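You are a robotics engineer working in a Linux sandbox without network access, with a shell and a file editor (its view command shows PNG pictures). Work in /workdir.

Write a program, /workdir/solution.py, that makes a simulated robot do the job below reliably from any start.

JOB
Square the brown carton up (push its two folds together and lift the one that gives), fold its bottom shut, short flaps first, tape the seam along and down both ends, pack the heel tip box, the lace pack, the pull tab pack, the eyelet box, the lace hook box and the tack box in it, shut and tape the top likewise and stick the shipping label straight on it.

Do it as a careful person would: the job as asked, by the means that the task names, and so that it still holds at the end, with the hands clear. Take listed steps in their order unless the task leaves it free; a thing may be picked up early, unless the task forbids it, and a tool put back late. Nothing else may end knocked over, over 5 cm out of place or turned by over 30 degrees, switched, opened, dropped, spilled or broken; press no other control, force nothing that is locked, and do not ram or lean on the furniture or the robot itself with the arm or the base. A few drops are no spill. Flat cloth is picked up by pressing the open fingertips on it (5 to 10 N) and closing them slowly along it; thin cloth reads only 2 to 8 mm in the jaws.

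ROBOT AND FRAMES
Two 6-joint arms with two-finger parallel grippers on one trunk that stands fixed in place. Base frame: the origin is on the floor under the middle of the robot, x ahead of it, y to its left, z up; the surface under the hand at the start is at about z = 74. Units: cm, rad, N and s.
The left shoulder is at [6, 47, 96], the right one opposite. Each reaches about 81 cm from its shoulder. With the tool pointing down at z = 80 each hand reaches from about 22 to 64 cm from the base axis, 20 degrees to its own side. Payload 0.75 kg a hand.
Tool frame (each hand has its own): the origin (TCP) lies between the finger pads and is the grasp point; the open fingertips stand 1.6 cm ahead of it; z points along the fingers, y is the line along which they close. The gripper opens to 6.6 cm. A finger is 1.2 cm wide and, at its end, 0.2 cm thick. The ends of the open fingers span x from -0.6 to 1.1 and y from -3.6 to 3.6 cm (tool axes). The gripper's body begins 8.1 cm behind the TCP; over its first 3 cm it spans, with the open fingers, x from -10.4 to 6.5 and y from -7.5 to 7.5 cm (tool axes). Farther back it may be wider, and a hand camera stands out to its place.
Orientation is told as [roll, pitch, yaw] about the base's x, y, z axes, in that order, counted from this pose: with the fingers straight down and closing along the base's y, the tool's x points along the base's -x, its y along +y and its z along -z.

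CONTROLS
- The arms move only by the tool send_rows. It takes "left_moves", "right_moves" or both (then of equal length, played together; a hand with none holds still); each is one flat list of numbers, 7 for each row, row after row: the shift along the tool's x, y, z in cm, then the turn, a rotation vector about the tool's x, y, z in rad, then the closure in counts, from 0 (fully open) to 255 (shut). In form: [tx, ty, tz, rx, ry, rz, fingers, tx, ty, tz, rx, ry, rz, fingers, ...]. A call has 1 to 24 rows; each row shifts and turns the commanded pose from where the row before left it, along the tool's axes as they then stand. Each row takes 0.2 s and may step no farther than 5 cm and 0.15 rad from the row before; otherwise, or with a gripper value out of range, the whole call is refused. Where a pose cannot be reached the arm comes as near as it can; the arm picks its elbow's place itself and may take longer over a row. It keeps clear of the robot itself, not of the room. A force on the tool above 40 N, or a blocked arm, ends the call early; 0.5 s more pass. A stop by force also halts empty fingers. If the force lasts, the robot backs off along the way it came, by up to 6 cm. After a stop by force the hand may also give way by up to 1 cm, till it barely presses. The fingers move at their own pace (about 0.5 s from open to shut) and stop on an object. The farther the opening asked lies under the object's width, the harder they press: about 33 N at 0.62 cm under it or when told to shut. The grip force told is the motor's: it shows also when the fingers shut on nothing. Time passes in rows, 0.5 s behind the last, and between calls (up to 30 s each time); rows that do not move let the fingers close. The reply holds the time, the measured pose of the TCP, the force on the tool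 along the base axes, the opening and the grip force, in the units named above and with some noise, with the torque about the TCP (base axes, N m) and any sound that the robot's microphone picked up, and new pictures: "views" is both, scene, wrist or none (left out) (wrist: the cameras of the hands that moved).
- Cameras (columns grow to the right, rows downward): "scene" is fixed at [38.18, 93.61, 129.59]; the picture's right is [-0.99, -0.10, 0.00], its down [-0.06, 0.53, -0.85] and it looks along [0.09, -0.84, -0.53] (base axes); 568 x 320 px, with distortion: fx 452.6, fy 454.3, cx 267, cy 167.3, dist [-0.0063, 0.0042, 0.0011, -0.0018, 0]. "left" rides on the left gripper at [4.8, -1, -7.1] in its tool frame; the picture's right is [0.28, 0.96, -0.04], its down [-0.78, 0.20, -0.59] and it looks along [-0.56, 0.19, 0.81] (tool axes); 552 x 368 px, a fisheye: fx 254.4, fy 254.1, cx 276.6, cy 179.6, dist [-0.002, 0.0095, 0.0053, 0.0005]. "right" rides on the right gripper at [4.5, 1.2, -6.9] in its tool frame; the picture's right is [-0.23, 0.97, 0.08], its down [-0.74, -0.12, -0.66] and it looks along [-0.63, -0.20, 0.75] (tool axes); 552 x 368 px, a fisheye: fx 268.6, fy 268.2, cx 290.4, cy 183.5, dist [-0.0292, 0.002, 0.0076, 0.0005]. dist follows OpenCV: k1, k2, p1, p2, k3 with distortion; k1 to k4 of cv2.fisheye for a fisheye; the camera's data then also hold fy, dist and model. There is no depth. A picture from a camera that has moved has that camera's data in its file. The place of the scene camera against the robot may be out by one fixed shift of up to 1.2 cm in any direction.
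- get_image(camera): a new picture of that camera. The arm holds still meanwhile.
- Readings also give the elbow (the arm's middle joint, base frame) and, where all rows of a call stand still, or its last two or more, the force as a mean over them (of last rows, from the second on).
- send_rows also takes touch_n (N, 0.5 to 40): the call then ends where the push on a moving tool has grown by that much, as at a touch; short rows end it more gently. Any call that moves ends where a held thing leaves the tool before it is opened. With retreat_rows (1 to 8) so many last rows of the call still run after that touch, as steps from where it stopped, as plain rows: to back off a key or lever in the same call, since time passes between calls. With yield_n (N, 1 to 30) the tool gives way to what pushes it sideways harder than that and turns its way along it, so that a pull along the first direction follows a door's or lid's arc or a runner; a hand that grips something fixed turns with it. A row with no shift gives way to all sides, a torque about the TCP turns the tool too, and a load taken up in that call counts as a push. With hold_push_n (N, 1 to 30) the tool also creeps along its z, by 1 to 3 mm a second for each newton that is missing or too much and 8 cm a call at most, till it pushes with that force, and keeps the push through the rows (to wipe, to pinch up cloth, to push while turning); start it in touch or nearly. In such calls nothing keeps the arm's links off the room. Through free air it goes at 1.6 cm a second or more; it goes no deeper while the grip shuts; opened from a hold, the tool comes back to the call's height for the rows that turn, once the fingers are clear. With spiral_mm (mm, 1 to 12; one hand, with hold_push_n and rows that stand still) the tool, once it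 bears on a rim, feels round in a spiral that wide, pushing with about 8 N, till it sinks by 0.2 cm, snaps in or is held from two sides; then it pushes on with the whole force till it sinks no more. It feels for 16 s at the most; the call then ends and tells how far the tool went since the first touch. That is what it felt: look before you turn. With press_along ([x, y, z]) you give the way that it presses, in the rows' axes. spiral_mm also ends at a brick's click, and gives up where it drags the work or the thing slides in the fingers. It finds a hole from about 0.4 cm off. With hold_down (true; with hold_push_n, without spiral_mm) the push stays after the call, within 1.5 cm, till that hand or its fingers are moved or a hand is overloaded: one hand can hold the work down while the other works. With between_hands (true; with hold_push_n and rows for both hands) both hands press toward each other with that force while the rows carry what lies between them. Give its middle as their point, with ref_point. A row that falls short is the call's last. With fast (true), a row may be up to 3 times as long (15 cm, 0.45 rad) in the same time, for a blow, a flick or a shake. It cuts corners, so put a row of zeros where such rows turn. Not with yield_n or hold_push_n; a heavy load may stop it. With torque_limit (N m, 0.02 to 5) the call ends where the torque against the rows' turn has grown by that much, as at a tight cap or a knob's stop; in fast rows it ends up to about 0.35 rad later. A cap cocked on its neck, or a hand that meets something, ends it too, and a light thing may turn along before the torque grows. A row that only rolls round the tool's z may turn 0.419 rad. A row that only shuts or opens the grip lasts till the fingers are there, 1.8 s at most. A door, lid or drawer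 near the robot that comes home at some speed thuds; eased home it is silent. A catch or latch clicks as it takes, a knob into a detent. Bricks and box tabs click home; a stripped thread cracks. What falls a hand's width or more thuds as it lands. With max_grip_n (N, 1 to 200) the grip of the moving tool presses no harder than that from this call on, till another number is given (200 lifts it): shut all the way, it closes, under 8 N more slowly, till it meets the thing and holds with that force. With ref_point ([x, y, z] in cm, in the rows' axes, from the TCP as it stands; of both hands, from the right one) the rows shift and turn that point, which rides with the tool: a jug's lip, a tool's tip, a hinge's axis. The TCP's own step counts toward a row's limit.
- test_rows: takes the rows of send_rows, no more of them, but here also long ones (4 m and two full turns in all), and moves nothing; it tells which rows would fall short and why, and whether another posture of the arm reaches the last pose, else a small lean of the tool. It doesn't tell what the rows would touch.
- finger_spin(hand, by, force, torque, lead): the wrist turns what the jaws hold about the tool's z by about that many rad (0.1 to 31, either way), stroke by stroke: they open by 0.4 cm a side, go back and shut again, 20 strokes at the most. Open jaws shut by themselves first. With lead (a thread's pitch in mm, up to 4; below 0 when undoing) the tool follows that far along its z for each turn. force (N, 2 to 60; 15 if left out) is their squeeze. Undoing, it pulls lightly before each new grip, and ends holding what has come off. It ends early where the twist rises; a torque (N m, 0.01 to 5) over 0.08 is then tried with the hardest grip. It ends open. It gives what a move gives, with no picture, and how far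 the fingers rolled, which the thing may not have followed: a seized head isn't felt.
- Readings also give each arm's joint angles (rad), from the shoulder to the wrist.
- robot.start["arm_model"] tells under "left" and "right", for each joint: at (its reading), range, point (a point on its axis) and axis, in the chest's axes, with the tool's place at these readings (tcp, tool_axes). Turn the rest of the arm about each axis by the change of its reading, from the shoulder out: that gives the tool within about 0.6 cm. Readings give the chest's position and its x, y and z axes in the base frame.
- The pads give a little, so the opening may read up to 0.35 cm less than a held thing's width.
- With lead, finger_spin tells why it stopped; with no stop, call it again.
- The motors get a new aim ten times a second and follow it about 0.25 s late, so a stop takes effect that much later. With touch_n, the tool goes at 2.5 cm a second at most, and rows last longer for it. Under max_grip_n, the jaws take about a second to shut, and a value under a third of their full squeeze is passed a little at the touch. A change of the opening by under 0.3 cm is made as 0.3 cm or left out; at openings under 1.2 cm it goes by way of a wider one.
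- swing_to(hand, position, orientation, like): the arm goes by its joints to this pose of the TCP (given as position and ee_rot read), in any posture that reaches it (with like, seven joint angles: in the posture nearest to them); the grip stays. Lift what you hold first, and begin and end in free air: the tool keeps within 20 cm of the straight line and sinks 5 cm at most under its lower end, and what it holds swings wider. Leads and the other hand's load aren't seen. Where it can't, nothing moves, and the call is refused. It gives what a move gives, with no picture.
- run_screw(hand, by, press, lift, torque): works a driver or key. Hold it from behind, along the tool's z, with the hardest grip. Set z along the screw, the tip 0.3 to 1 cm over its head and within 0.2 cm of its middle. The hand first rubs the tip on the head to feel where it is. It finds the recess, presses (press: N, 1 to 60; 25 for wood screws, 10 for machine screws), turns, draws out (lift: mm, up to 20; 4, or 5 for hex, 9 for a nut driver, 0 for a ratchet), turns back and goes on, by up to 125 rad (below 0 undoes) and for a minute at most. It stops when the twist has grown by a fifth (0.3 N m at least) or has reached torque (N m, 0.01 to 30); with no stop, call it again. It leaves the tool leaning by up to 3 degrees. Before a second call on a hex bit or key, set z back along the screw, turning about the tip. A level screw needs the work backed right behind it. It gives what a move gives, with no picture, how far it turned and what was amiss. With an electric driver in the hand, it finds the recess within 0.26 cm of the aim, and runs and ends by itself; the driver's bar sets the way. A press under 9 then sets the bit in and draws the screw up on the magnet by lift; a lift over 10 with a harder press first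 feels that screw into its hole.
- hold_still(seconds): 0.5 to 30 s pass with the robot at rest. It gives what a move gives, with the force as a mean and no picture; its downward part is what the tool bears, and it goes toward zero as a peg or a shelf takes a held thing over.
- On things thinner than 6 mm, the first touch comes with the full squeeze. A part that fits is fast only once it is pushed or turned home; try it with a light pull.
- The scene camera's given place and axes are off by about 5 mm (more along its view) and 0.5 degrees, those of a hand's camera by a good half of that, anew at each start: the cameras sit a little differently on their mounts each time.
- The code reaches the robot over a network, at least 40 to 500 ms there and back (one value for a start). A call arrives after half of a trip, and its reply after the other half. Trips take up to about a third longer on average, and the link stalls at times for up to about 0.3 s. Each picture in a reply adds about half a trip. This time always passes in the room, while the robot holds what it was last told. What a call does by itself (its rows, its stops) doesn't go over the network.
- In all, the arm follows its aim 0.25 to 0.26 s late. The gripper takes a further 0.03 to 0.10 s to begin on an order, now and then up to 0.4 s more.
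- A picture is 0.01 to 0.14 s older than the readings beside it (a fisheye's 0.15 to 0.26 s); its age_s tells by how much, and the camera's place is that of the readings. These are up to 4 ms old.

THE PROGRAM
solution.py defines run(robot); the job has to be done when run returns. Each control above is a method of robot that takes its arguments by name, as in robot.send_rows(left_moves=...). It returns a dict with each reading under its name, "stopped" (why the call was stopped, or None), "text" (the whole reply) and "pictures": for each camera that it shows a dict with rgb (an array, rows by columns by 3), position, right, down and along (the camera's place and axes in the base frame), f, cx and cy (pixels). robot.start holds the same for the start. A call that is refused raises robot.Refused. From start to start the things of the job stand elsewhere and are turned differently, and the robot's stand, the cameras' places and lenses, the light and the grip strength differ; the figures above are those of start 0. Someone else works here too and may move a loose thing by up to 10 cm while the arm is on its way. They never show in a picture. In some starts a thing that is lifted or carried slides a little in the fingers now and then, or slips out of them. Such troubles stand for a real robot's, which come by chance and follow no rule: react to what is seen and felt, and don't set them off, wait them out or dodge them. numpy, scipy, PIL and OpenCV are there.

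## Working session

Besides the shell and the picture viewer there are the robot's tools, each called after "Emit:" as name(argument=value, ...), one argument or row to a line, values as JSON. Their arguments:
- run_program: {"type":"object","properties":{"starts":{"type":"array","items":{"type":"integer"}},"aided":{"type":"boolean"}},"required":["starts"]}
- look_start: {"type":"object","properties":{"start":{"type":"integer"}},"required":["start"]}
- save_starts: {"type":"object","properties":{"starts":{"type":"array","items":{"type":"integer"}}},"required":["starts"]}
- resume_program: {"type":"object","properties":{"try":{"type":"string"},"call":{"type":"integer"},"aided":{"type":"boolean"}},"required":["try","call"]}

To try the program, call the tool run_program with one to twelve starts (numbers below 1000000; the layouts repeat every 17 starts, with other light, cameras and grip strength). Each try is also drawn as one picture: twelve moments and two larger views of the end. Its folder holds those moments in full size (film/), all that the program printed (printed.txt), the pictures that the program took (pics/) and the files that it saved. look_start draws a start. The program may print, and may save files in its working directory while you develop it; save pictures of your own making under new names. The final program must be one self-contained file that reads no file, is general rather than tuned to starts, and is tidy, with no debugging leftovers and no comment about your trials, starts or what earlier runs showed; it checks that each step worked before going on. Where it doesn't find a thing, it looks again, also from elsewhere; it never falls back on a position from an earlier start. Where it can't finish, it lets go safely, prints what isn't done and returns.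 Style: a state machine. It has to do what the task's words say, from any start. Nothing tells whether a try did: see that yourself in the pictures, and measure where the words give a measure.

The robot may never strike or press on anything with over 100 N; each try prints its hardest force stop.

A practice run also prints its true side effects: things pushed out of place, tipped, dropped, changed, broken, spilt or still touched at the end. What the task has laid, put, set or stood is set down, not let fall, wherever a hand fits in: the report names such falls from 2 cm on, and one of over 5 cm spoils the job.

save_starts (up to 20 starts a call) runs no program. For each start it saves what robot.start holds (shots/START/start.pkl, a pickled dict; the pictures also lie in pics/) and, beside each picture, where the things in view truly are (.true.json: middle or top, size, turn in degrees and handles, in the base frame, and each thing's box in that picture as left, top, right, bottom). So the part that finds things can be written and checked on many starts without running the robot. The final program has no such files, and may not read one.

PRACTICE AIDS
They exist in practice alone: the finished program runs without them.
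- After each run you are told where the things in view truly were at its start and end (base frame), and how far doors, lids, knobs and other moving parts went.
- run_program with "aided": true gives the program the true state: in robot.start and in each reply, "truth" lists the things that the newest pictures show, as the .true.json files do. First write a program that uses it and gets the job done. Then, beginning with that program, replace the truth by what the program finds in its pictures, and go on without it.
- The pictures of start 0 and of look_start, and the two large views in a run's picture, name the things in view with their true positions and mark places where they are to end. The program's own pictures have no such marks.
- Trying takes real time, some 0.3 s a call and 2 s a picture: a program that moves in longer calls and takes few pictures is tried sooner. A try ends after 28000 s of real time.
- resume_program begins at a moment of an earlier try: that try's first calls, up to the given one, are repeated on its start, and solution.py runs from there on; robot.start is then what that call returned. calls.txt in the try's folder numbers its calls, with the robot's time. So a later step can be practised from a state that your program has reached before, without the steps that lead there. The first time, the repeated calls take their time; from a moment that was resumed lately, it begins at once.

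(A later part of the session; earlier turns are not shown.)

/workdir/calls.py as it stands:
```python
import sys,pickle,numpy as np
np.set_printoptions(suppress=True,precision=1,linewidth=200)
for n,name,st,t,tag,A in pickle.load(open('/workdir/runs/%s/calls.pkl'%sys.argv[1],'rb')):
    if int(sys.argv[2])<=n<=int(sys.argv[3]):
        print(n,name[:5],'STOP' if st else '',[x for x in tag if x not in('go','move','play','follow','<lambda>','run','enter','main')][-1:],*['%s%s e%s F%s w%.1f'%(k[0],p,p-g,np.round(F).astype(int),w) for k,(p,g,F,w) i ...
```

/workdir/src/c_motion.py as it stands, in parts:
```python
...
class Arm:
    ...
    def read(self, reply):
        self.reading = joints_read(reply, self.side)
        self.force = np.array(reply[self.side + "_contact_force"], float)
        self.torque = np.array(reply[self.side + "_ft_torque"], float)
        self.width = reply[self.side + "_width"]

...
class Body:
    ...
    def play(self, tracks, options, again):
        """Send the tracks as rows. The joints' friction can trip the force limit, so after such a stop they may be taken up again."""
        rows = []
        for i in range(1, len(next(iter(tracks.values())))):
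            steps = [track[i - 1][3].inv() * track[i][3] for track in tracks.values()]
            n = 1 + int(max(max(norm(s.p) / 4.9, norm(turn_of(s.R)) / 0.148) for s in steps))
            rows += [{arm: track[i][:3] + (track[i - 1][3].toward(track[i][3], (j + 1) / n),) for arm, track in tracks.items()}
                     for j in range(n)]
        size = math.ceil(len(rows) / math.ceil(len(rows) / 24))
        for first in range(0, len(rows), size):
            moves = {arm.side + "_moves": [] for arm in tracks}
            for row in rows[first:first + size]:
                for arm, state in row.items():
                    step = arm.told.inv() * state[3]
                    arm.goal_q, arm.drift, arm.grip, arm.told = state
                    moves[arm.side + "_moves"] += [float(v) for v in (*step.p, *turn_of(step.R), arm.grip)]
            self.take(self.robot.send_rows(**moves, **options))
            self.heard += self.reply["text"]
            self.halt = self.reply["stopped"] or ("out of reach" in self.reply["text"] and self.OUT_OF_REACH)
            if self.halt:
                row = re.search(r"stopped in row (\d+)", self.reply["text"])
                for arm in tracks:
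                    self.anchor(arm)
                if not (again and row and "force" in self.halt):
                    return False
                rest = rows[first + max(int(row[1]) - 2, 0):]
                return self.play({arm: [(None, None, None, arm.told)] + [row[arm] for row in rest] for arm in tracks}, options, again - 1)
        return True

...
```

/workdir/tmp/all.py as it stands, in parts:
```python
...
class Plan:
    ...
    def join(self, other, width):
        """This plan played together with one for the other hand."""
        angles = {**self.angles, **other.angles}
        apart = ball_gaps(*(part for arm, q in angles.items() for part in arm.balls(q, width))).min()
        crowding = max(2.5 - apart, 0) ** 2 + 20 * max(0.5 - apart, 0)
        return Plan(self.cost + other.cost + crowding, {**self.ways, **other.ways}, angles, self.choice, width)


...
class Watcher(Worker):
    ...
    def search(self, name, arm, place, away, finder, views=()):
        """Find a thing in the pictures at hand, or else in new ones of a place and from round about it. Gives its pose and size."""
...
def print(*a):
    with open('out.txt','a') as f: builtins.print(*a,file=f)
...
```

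View /workdir/tmp/m.png

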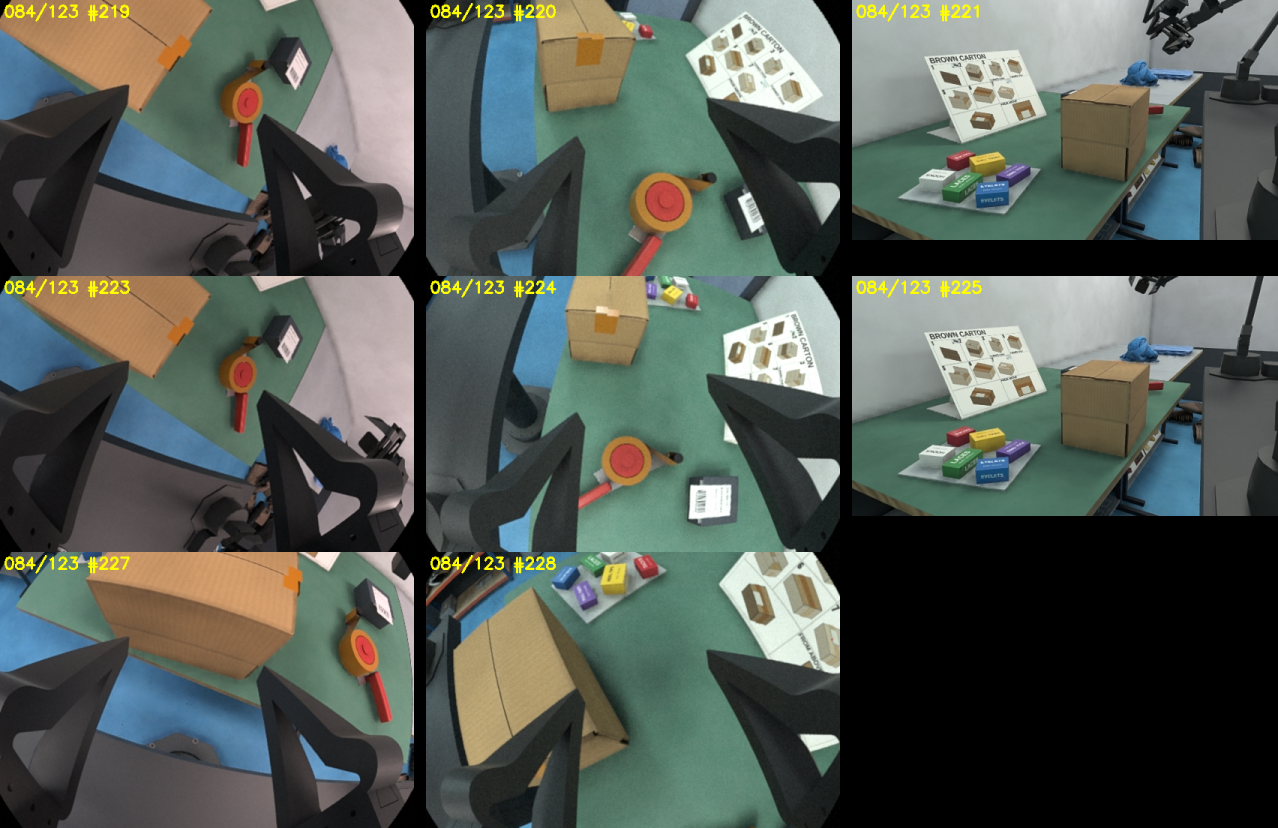

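```bash
cd /workdir && ls runs/084_start122/film runs/084_start133/film runs/084_start123/film runs/084_start129/film| tr '\n' ' '; for s in 122 123 133; do grep -E "^(17[0-9]|18[05]|19[05]|20[05]|209|22[05]|3[0-4][05]) " runs/084_start$s/calls.txt | awk '{printf "%s:%s ",$1,$2}'; echo; done;  python3 calls.py 084_start123 176 212
```

```text
runs/084_start122/film: 00_0s.png 01_35s.png 02_63s.png 03_113s.png 04_173s.png 05_200s.png 06_262s.png 07_296s.png 08_375s.png 09_471s.png 10_525s.png 11_605s.png  runs/084_start123/film: 00_0s.png 01_47s.png 02_104s.png 03_164s.png 04_230s.png 05_315s.png 06_389s.png 07_501s.png 08_560s.png 09_608s.png 10_687s.png 11_733s.png  runs/084_start129/film: 00_0s.png 01_17s.png 02_63s.png 03_90s.png 04_119s.png 05_171s.png 06_201s.png 07_266s.png 08_318s.png 09_370s.png 10_463s.png 11_509s.png  runs/084_start133/film: 00_0s.png 01_41s.png 02_79s.png 03_146s.png 04_205s.png 05_270s.png 06_367s.png 07_448s.png 08_540s.png 09_618s.png 10_712s.png 11_836s.png 170:454.7 171:458.1 172:458.4 173:462.4 174:465.8 175:470.3 176:470.6 177:473.7 178:474.7 179:475.8 180:476.9 185:487.7 190:505.9 195:520.3 200:530.9 205:543.0 209:555.8 220:569.5 225:575.8 
170:401.1 171:401.1 172:405.0 173:405.1 174:410.8 175:415.3 176:420.3 177:420.4 178:423.1 179:423.9 180:424.6 185:430.1 190:437.8 195:450.0 200:457.9 205:475.3 209:483.6 220:513.5 225:518.1 
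170:420.7 171:421.1 172:431.8 173:436.9 174:437.1 175:439.2 176:440.8 177:442.3 178:444.2 179:447.6 180:447.7 185:463.8 190:472.5 195:484.9 200:498.6 205:508.2 209:516.6 220:533.2 225:547.0 300:711.9 305:726.2 310:731.4 315:740.4 320:753.3 325:763.6 330:781.4 335:787.8 340:801.5 345:813.6 
176 send_  ['arrives'] l[ 39.7  -6.5 102.9] e[-0.3  0.1 -0.2] F[-1  1  5] w6.6 r[ 60.  -19.6 105.1] e[ 0.2  0.1 -0.5] F[-18  -6 -10] w2.2
178 send_  ['run_tape'] l[39.8 -6.6 95.1] e[-0.2 -0.1  1.4] F[ 2 -4 11] w6.6 r[ 60.  -19.6 105.1] e[ 0.2  0.1 -0.5] F[-18  -7 -10] w2.2
179 send_  ['press'] l[39.9 -6.7 94.7] e[-0.1 -0.2  1.7] F[ 1 -4 12] w6.6 r[ 60.  -19.6 105.1] e[ 0.2  0.1 -0.5] F[-19  -6  -9] w2.2
180 send_  ['press'] l[39.9 -6.8 94.7] e[-0.1 -0.3  2.1] F[ 0  0 13] w6.6 r[ 60.  -19.6 105.1] e[ 0.2  0.1 -0.5] F[-18  -7 -10] w2.2
181 send_  ['roll'] l[39.9 -6.8 94.5] e[-0.1 -0.3  2. ] F[ 1 -4 13] w6.6 r[ 59.2 -19.2 105.1] e[ 0.8 -0.7 -0.1] F[ 0 -2 -1] w2.2
182 send_  ['roll'] l[39.9 -6.8 94.6] e[-0.1 -0.3  2. ] F[ 2 -4 13] w6.6 r[ 59.  -19.2 104.8] e[ 0.8 -0.8 -0.4] F[-11  -8  -7] w2.2
183 send_  ['roll'] l[39.9 -6.8 94.5] e[-0.1 -0.2  1.9] F[ 2 -4 13] w6.6 r[ 58.8 -19.  104.9] e[ 0.9 -0.7 -0.3] F[7 0 2] w2.2
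184 send_  ['roll'] l[39.9 -6.8 94.5] e[-0.1 -0.2  1.9] F[ 1 -5 14] w6.6 r[ 58.7 -18.9 104.8] e[ 0.9 -0.8 -0.3] F[ 5 -2  0] w2.3
185 send_  ['roll'] l[39.9 -6.8 94.5] e[-0.1 -0.2  1.9] F[ 2 -3 14] w6.6 r[ 58.1 -18.7 107.6] e[ 0.7 -0.9 -0.1] F[  5  -3 -15] w2.3
186 send_  ['roll'] l[39.9 -6.8 94.5] e[-0.1 -0.2  1.9] F[ 2 -3 14] w6.6 r[ 57.9 -18.4 107.7] e[ 0.7 -0.8  0.1] F[19  4 -1] w2.3
187 send_  ['roll'] l[39.9 -6.8 94.5] e[-0.1 -0.2  1.9] F[ 0 -4 13] w6.6 r[ 57.9 -18.4 107.7] e[ 0.8 -0.8  0.1] F[ 9  0 -6] w2.3
188 send_  ['roll'] l[39.9 -6.8 94.5] e[-0.1 -0.2  1.9] F[ 1 -3 13] w6.6 r[ 59.9 -19.6 105.5] e[ 0.   0.1 -0. ] F[25  9  1] w2.2
189 send_  ['roll'] l[39.9 -6.8 94.5] e[-0.1 -0.2  2. ] F[ 1 -4 13] w6.6 r[ 59.7 -19.5 104.7] e[ 0.4 -0.3 -0.3] F[-20  -7 -12] w2.2
190 send_  ['roll'] l[39.9 -6.8 94.5] e[-0.1 -0.2  2. ] F[ 2 -4 14] w6.6 r[ 59.4 -19.8 104.1] e[ 0.8 -1.1 -0.5] F[ 8 -1  3] w2.3
191 send_  ['roll'] l[39.9 -6.8 94.5] e[-0.1 -0.2  2. ] F[ 1 -4 14] w6.6 r[ 59.2 -19.8 104.1] e[ 0.7 -1.1 -0.5] F[-3 -4 -3] w2.3
192 send_  ['roll'] l[39.9 -6.8 94.5] e[-0.1 -0.2  2. ] F[ 0 -3 13] w6.6 r[ 58.7 -19.2 107.3] e[ 0.7 -0.9  0.1] F[  6  -2 -12] w2.3
193 send_  ['roll'] l[39.9 -6.8 94.5] e[-0.1 -0.2  2. ] F[ 1 -4 13] w6.6 r[ 58.1 -18.5 110. ] e[ 0.8 -0.8 -0.1] F[  4  -2 -14] w2.3
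194 send_  ['roll'] l[39.9 -6.8 94.5] e[-0.1 -0.2  2. ] F[ 0 -3 12] w6.6 r[ 54.9 -15.9 112. ] e[ 0.4 -0.5  0.9] F[22  9  8] w2.2
195 send_  ['roll'] l[39.9 -6.8 94.5] e[-0.1 -0.2  2. ] F[ 2 -4 14] w6.6 r[ 49.1 -11.5 112.2] e[ 1.  -1.2  1.2] F[19  7  5] w2.4
196 send_  ['run_tape'] l[39.7 -6.4 98.2] e[-0.3  0.1  0.1] F[ 0  0 -8] w6.6 r[ 47.8 -10.4 111.9] e[-0.3 -0.1  0.8] F[ 6  5 -1] w2.2
197 send_  ['arrives'] l[48.3 -5.  97.9] e[-0.2  0.3 -0.2] F[-16  12   0] w0.0 r[ 47.8 -10.4 111.9] e[-0.3 -0.1  0.8] F[ 7  6 -1] w2.2
198 send_  ['run_tape'] l[48.6 -5.3 94.6] e[0.1 0.1 0.9] F[ 2 -1  9] w0.0 r[ 47.8 -10.4 111.9] e[-0.3 -0.1  0.8] F[ 7  5 -1] w2.2
199 send_  ['press'] l[48.6 -5.4 94.5] e[0.1 0.  1.6] F[ 2 -1 12] w0.0 r[ 47.9 -10.5 111.8] e[-0.2 -0.2  0.8] F[ 7  6 -1] w2.2
200 send_  ['press'] l[48.7 -5.4 94.4] e[ 0.2 -0.   2.1] F[-4  4 14] w0.0 r[ 47.9 -10.5 111.8] e[-0.2 -0.2  0.8] F[ 7  5 -2] w2.2
201 send_  ['roll'] l[48.9 -5.3 94.3] e[0.3 0.1 1.9] F[-4  5 12] w0.0 r[ 40.6  -4.4 111. ] e[ 0.8 -0.7 -0.1] F[ -3 -12 -11] w2.3
202 send_  ['roll'] l[48.9 -5.3 94.3] e[0.3 0.1 1.9] F[-4  4 12] w0.0 r[ 32.7   2.1 111.3] e[ 0.1  0.1 -0.2] F[ -5 -20 -11] w2.2
203 send_  ['roll'] l[48.9 -5.3 94.3] e[0.3 0.1 1.9] F[-4  5 13] w0.0 r[ 26.8   6.8 107. ] e[0.  0.1 0.8] F[ -1 -21  -4] w2.2
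204 send_  ['roll'] l[48.9 -5.3 94.3] e[0.3 0.1 1.9] F[-3  4 13] w0.0 r[ 27.7   5.8 106.4] e[-0.3  0.1  1. ] F[-3 25  1] w2.2
205 send_  ['roll'] l[48.9 -5.3 94.3] e[0.3 0.1 1.9] F[-4  4 13] w0.0 r[ 28.9   5.  105.6] e[ 0. -0.  1.] F[ 1 16 -2] w2.2
206 send_  ['roll'] l[48.9 -5.3 94.3] e[0.3 0.1 1.9] F[-3  5 13] w0.0 r[ 29.1   4.8 105.2] e[ 0.  -0.   0.9] F[ 0 17 -1] w2.2
207 send_  ['roll'] l[48.9 -5.3 94.3] e[0.3 0.1 1.9] F[-4  4 11] w0.0 r[ 29.5   4.8 103.1] e[ 0.4 -0.   0.8] F[-1  4  8] w2.2
208 send_  ['roll'] l[48.9 -5.3 94.3] e[0.3 0.1 1.9] F[-4  5 12] w0.0 r[ 29.6   4.8 101.2] e[ 0.5 -0.   1.2] F[0 4 9] w2.3
209 send_  ['roll'] l[48.9 -5.3 94.3] e[0.3 0.1 1.9] F[-5  5 13] w0.0 r[ 34.6   0.6 105.3] e[ 0.3 -0.2  0.1] F[ 5 18 -2] w2.3
210 send_  ['roll'] l[48.9 -5.2 94. ] e[0.3 0.1 1.6] F[-3  2 11] w0.0 r[ 29.7   4.4 105.4] e[ 0.1 -0.  -0.2] F[ -2 -20 -10] w2.2
211 send_  ['roll'] l[48.9 -5.2 94. ] e[0.3 0.1 1.6] F[-3  4 11] w0.0 r[ 28.8   5.1 111.5] e[ 0.1  0.  -0.3] F[ -2 -24 -14] w2.2
212 send_  ['run_tape'] l[48.4 -5.  98.1] e[-0.1  0.4  0. ] F[-1  0 -7] w0.0 r[ 28.8   5.2 111.5] e[ 0.1  0.  -0.3] F[ -3 -22 -15] w2.2
```

View /workdir/runs/084_start122/film.png

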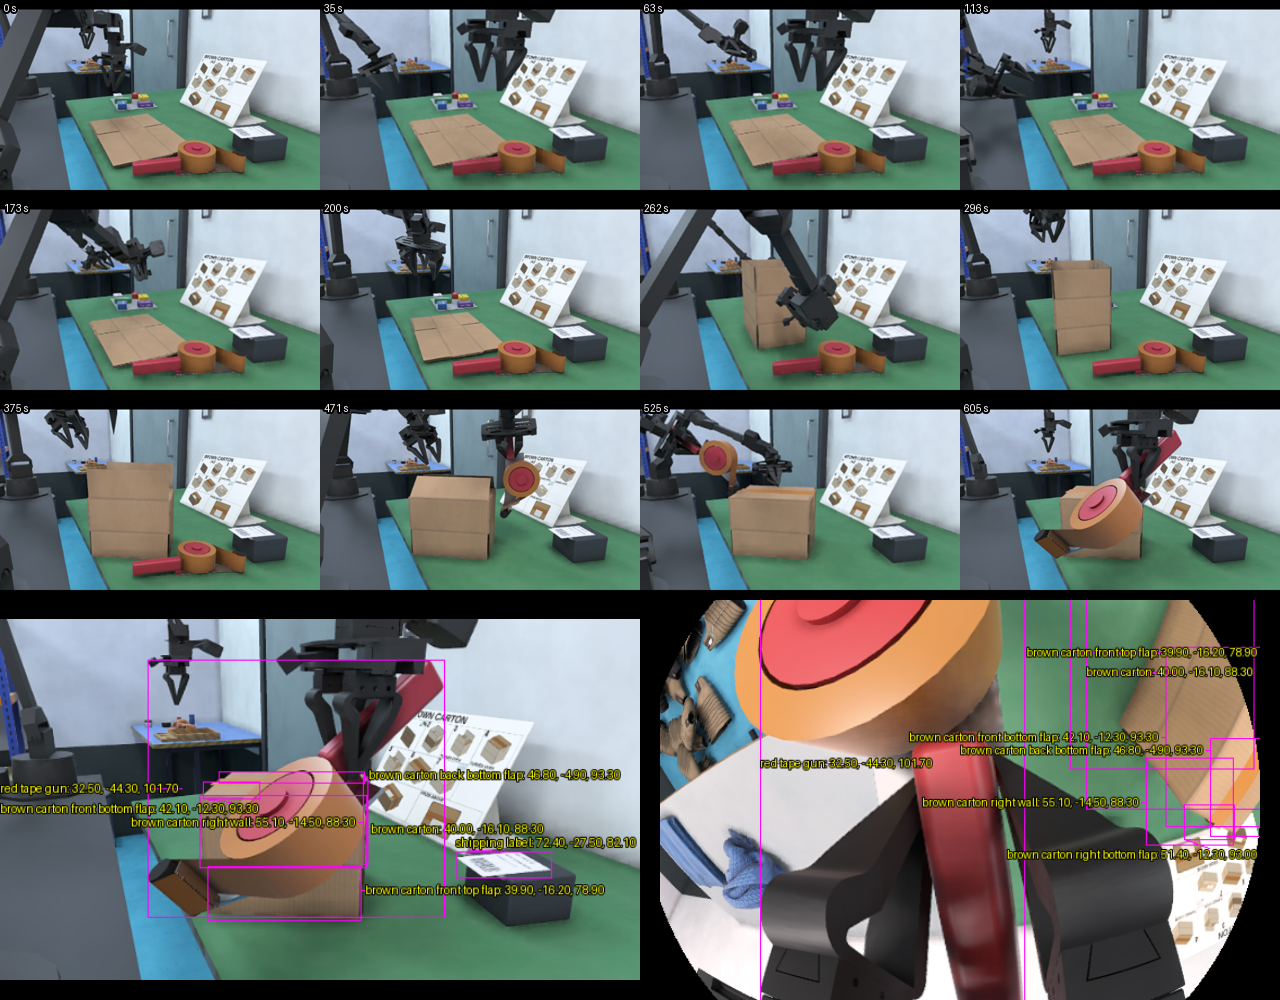

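```bash
cd /workdir && sed -i 's/self.heard += self.reply\["text"\]/self.heard += self.reply["text"] + "\\n"/' src/c_motion.py && cat > tmp/t5.py <<'EOF'
import pickle,glob,re,sys,numpy as np
for d in sorted(sum((glob.glob('runs/%s*'%a) for a in sys.argv[1:]),[])):
    t=open(d+'/out.txt').read(); C={c[0]:c for c in pickle.load(open(d+'/calls.pkl','rb'))}
    for m in re.finditer(r'#(\d+) begin run_tape cost (\S+)(.*?)(?===|\Z)',t,re.S):
        b=m[3]; pr=re.findall(r'pressed \[\((-?\d+), np.float64\((\S+?)\)',b); w=re.findall(r'wall \S+ press (\S+) given (\S+)',b)
        mv=re.search(r'meant \((\S+) (\S+) \S+ yaw (\S+).*\n.*seen  \((\S+) (\S+) \S+ yaw (\S+)',b); mv='moved %.1f %.0f'%(np.hypot(float(mv[1])-float(mv[4]),float(mv[2])-float(mv[5])),float(mv[6])-float(mv[3])) if mv else ''
        n=int(m[1]); drag=[]
        for k in range(n+3,n+40):
            if k in C and k+1 in C and 'roll' in C[k][4] and C[k+1][4][-2:]!=C[k][4][-2:] and 'roll' not in C[k+1][4]: e=C[k][5]['right'][0]-C[k][5]['right'][1]; drag.append('%.1f/%.1f'%(np.hypot(*e[:2]),e[2]))
        print(d[5:].replace('_start','/'),n,m[2],'L',' '.join('/'.join(p) for p in pr),'W',' '.join('/'.join(p) for p in w),'drag',drag[:1],''.join(x[0] for x in re.findall(r'\b(rip|snap)\b',b)),mv,*[[round(float(v),1) for v in x.split(',')] for x in re.findall(r'tape \[(.*)\]',b) if x!='1.0, 1.0, 1.0'])
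EOF
python3 tmp/t5.py 083 084
```

```text
083/1 167 5.8 L 23/2.1 22/2.1 W 2.5/2.1 2.5/2.0 2.5/1.9 2.5/1.8 2.5/1.8 3.4/2.0 drag ['0.1/1.7'] rrrrrrrrrrrrs  [1.0, 1.0, 0.8]
083/1 578 1.9 L 24/2.0 20/2.0 W 2.6/2.0 2.6/2.0 2.6/2.0 2.0/2.0 3.0/2.0 3.0/1.9 drag ['0.2/1.3'] rsrrrrrrrrrrrrrsrs 
083/10 167 1.7 L 16/2.0 15/2.1 W 2.0/2.1 2.0/1.9 2.0/1.8 4.5/1.5 4.5/1.5 4.5/1.1 drag ['0.4/1.4'] rrrrrrrrrrrrs moved 2.2 4
083/10 448 0.4 L 20/2.1 17/2.1 W 2.0/1.9 2.4/2.0 2.4/1.8 3.2/1.8 3.6/2.0 3.6/2.0 drag ['0.1/1.3'] rsrrrrrrrrrrrrrsrrs 
083/11 160 0.3 L 17/2.1 19/2.1 W 3.0/1.8 3.5/1.9 3.5/1.8 4.0/2.1 4.0/1.9 4.0/1.8 drag ['0.3/1.5'] rrrrrrrrrrrsrsrs  [1.0, 1.0, 1.0]
083/11 417 0.3 L 22/2.1 23/2.0 W 3.4/1.9 3.9/2.0 4.3/1.8 3.6/2.0 3.6/1.8 3.6/1.9 drag ['0.2/1.3'] rsrrrrrrrrrrrs 
083/12 160 0.9 L  W  drag []  moved 6.0 -3
083/13 169 0.9 L 15/2.1 15/2.1 W 2.9/1.9 3.4/2.2 3.8/2.2 4.5/1.7 4.5/1.4 4.5/1.4 drag ['0.3/1.2'] rrrrrrrrrrrs  [1.0, 1.0, 1.0]
083/13 454 0.7 L 22/2.1 20/2.1 W 2.8/2.2 2.8/2.0 3.3/1.8 3.0/1.8 3.5/2.1 3.5/2.1 drag ['0.2/1.1'] rsrrrrrrrrrrsrs  [1.0, 1.0, 1.0]
083/14 170 2.3 L 19/2.1 16/2.1 W 2.6/2.1 2.6/1.9 2.6/1.9 4.5/1.4 4.5/1.4 4.5/1.3 drag ['0.4/1.4'] rrrrrrrrrrs moved 2.3 6 [1.0, 0.0, 1.0]
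083/14 244 6.4 L 15/2.1 13/2.0 W 3.1/2.0 3.1/1.8 3.6/2.2 4.5/1.4 4.5/1.1 4.5/1.1 drag ['0.3/1.5'] rrrrrrrrrrs moved 3.0 7 [0.9, 0.1, 1.0]
083/14 335 5.8 L 19/2.1 16/2.1 W 2.0/1.9 2.5/2.1 2.5/1.9 4.5/1.4 4.5/1.3 4.5/1.2 drag ['0.4/1.5'] rrrrrrrrrrrrrs moved 2.5 4 [1.0, 0.8, 1.0]
083/14 696 1.0 L 19/2.1 19/2.1 W 2.5/2.0 2.5/2.0 2.5/1.9 3.3/2.1 3.3/2.1 3.3/2.0 drag ['0.4/1.2'] rsrrrrrrrrrrrrsrs 
083/15 171 1.1 L 18/2.1 21/2.2 W 2.7/1.9 3.3/1.9 3.3/1.9 3.5/2.0 3.5/2.0 3.5/2.1 drag ['0.3/1.5'] rrrrrrrrrrrrs  [1.0, 1.0, 1.0]
083/15 455 0.3 L 22/2.1 19/2.1 W 3.7/1.9 4.3/2.1 4.3/1.8 3.4/2.1 3.9/2.2 3.9/2.5 drag ['0.1/1.2'] rsrrrrrrrrrrsrsrs  [0.9, 1.0, 1.0]
083/16 152 0.3 L 18/2.2 19/2.0 W 2.0/1.9 2.5/1.9 2.5/1.9 4.5/1.9 4.5/2.0 4.5/1.9 drag ['0.1/1.2'] rrrrrrrrrrrrs 
083/16 396 0.7 L 21/2.1 21/2.0 W 2.0/2.0 2.5/2.0 3.4/2.0 4.1/2.0 4.1/2.0 4.1/1.9 drag ['0.1/0.9'] rrrrrrrrrrrsrs 
083/2 168 0.6 L 20/2.0 14/2.2 W 2.8/2.0 2.8/1.9 2.8/1.8 4.5/1.4 4.5/1.6 4.5/1.6 drag ['0.1/1.2'] rrrrrrrrrrrrrs  [0.8, 1.0, 1.0]
083/2 429 0.4 L 25/2.1 23/2.0 W 2.8/2.0 2.8/1.8 3.4/1.8 2.0/1.8 3.3/1.8 3.7/2.1 drag ['0.1/1.1'] rsrsrsrrrrrrrrrrrrrsrs moved 0.4 -0 [0.9, 1.0, 1.0]
083/6 170 1.9 L 22/2.0 21/2.0 W 2.6/2.0 2.6/1.9 2.6/1.9 3.7/1.9 3.7/1.9 3.7/1.9 drag ['0.3/1.4'] rrrrrrrrrrrrrs moved 0.5 1
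083/8 166 4.0 L 17/2.1 14/2.1 W 2.6/2.1 2.6/2.0 2.6/1.9 4.5/1.5 4.5/1.6 4.5/1.4 drag ['0.2/1.2'] rrrrrrrrrrrrrs 
083/8 453 0.6 L 22/2.1 20/2.0 W 2.6/2.1 2.6/1.8 3.0/2.2 3.5/2.1 3.5/2.1 3.5/2.0 drag ['0.7/1.1'] rsrrrrrrrrrrrrsrs 
083/9 163 1.2 L 16/2.0 22/2.2 W 3.2/1.8 3.7/1.8 3.7/1.8 3.9/2.1 3.9/2.0 3.9/2.1 drag ['0.1/1.1'] rrrrrrrrrrrrs 
083/9 465 0.7 L 24/2.1 20/2.0 W 3.4/1.8 4.0/1.9 4.0/1.9 3.4/2.1 3.4/2.1 3.4/2.0 drag ['0.1/1.0'] rsrrrrrrrrrrrrrsrs 
084/119 150 0.3 L 20/2.1 16/2.2 W 2.0/1.8 2.4/1.9 3.4/2.2 4.3/2.2 4.2/2.3 4.2/2.3 4.2/2.2 4.1/1.3 4.3/1.4 4.3/1.3 drag ['0.1/1.6'] rsrsrrrrrrrrrrrrs moved 2.2 2 [1.0, 1.0, 1.0]
084/119 415 0.2 L 21/2.0 21/2.1 W 3.1/2.0 3.1/1.8 3.1/1.8 2.9/1.5 3.3/1.7 3.3/1.7 drag ['0.1/1.1'] rsrrrrrrrrrrrrsrs 
084/121 164 0.7 L 19/2.1 17/2.2 W 2.9/1.9 3.7/1.9 4.3/2.1 4.3/1.9 4.3/1.8 4.3/1.2 4.3/1.3 4.3/1.2 drag ['0.3/1.5'] rsrrrrrrrrrrrrs moved 2.5 3
084/121 440 0.8 L 25/2.1 24/2.1 W 3.0/1.8 3.4/2.0 3.4/1.8 2.8/1.7 2.8/1.5 2.8/1.5 drag ['0.4/1.2'] rsrrrrrrrrrrrsrrs 
084/122 172 2.0 L 20/2.1 14/2.1 W 2.7/1.9 2.7/1.9 2.7/1.8 2.4/1.6 4.3/1.5 4.3/1.5 drag ['0.2/1.4'] rrrrrrrrrrrrs 
084/123 173 2.4 L 13/2.1 14/2.0 W 3.6/1.9 4.3/1.9 4.3/1.8 4.3/1.7 4.3/1.6 4.3/0.2 4.3/-0.9 4.3/-1.1 drag ['1.6/1.2'] rsrrrs moved 16.4 35 [0.2, 1.0, 0.0]
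084/124 155 0.5 L 18/2.1 21/2.2 W 3.6/1.8 4.3/1.9 4.3/2.0 4.3/1.7 4.3/1.7 2.6/1.7 3.1/1.7 3.1/1.6 drag ['0.4/1.7'] rsrrrrrrrrrrrs 
084/124 499 0.3 L 22/2.1 19/2.1 W 4.3/2.0 4.3/1.6 4.3/1.7 3.3/1.6 3.3/1.6 3.3/1.5 drag ['0.1/1.5'] rsrrrrrrrrrrrsrrs 
084/125 172 1.5 L 22/2.1 22/2.1 W 2.8/1.9 2.8/1.9 2.8/1.8 2.0/1.6 2.6/1.6 2.6/1.5 drag ['0.1/1.3'] rrrrrrrrrrrrrs 
084/125 424 2.3 L 26/2.0 22/2.1 W 2.7/2.0 2.7/1.9 2.7/1.9 2.5/1.5 2.5/1.5 2.9/1.7 drag ['0.2/1.2'] rsrrrrrrrrrrrrrrsrrs moved 0.6 1
084/126 164 0.3 L 19/2.1 21/2.0 W 2.4/2.0 2.9/2.1 3.8/2.4 3.8/2.4 3.8/2.3 3.1/1.6 3.5/1.7 3.5/1.7 drag ['0.2/1.7'] rsrrrrrrrrrrrs 
084/126 435 0.3 L 20/2.1 22/2.1 W 3.1/1.9 3.1/1.8 3.1/1.8 2.8/1.5 3.3/1.6 3.3/1.6 drag ['0.2/1.3'] rsrrrrrrrrrrrrrsrs  [1.0, 1.0, 1.0]
084/131 149 1.0 L 17/2.0 20/2.0 W 2.8/1.9 2.8/1.8 2.8/1.8 3.2/1.6 3.6/1.8 3.6/1.7 drag ['0.3/1.3'] rrrrrrrrrrrrrs 
084/131 395 0.3 L 24/2.1 20/2.2 W 2.5/2.0 2.5/1.9 2.5/1.9 3.2/1.7 3.2/1.6 3.2/1.6 drag ['0.5/1.2'] rsrrrrrrrrrrrrsrs 
084/132 166 0.7 L 14/2.0 W 4.3/1.2 4.3/1.2 4.3/1.4 4.3/1.3 4.3/1.3 4.3/1.2 drag ['0.0/0.1']  moved 1.2 -2
084/132 215 0.9 L 14/2.1 14/2.2 W 4.3/1.8 4.3/1.8 4.3/1.7 4.3/0.8 4.3/0.8 4.3/0.8 drag ['0.1/1.4'] rrrrrrrrrrrrs moved 2.6 4 [1.0, 1.0, 1.0]
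084/132 467 0.3 L 19/2.1 17/2.0 W 4.3/1.7 4.3/1.8 4.3/1.8 3.8/1.8 3.8/1.8 3.8/1.7 drag ['0.5/1.2'] rsrrrrrrrrrsrs 
084/133 203 2.8 L 13/2.0 W 4.3/1.4 4.3/1.7 4.3/1.6 4.3/1.6 4.3/1.7 4.3/1.7 drag ['0.1/-0.1']  moved 1.9 1
084/133 253 2.9 L 14/2.0 W 4.3/1.3 4.3/1.0 4.3/1.1 4.3/1.1 4.3/1.1 4.3/1.0 drag ['0.2/-0.1']  moved 3.3 3
084/133 300 3.9 L 17/2.1 15/2.1 W 2.7/1.9 3.2/1.9 3.5/2.2 3.5/2.2 3.5/2.1 2.6/1.6 3.0/1.7 4.3/1.3 drag ['0.2/1.9'] rsrrrrrrrrrrrrrrs 
084/135 152 0.3 L 19/2.1 20/2.1 W 4.0/2.2 4.0/2.2 4.0/2.1 3.1/1.6 3.5/1.8 3.5/1.7 drag ['0.4/1.5'] rrrrrrrrrrrrs 
084/135 417 0.3 L 22/2.1 20/2.2 W 2.5/1.8 3.0/1.9 3.0/1.9 3.3/1.8 3.3/1.6 3.3/1.6 drag ['0.5/1.3'] rsrrrrrrrrrrrrrsrrs 
```

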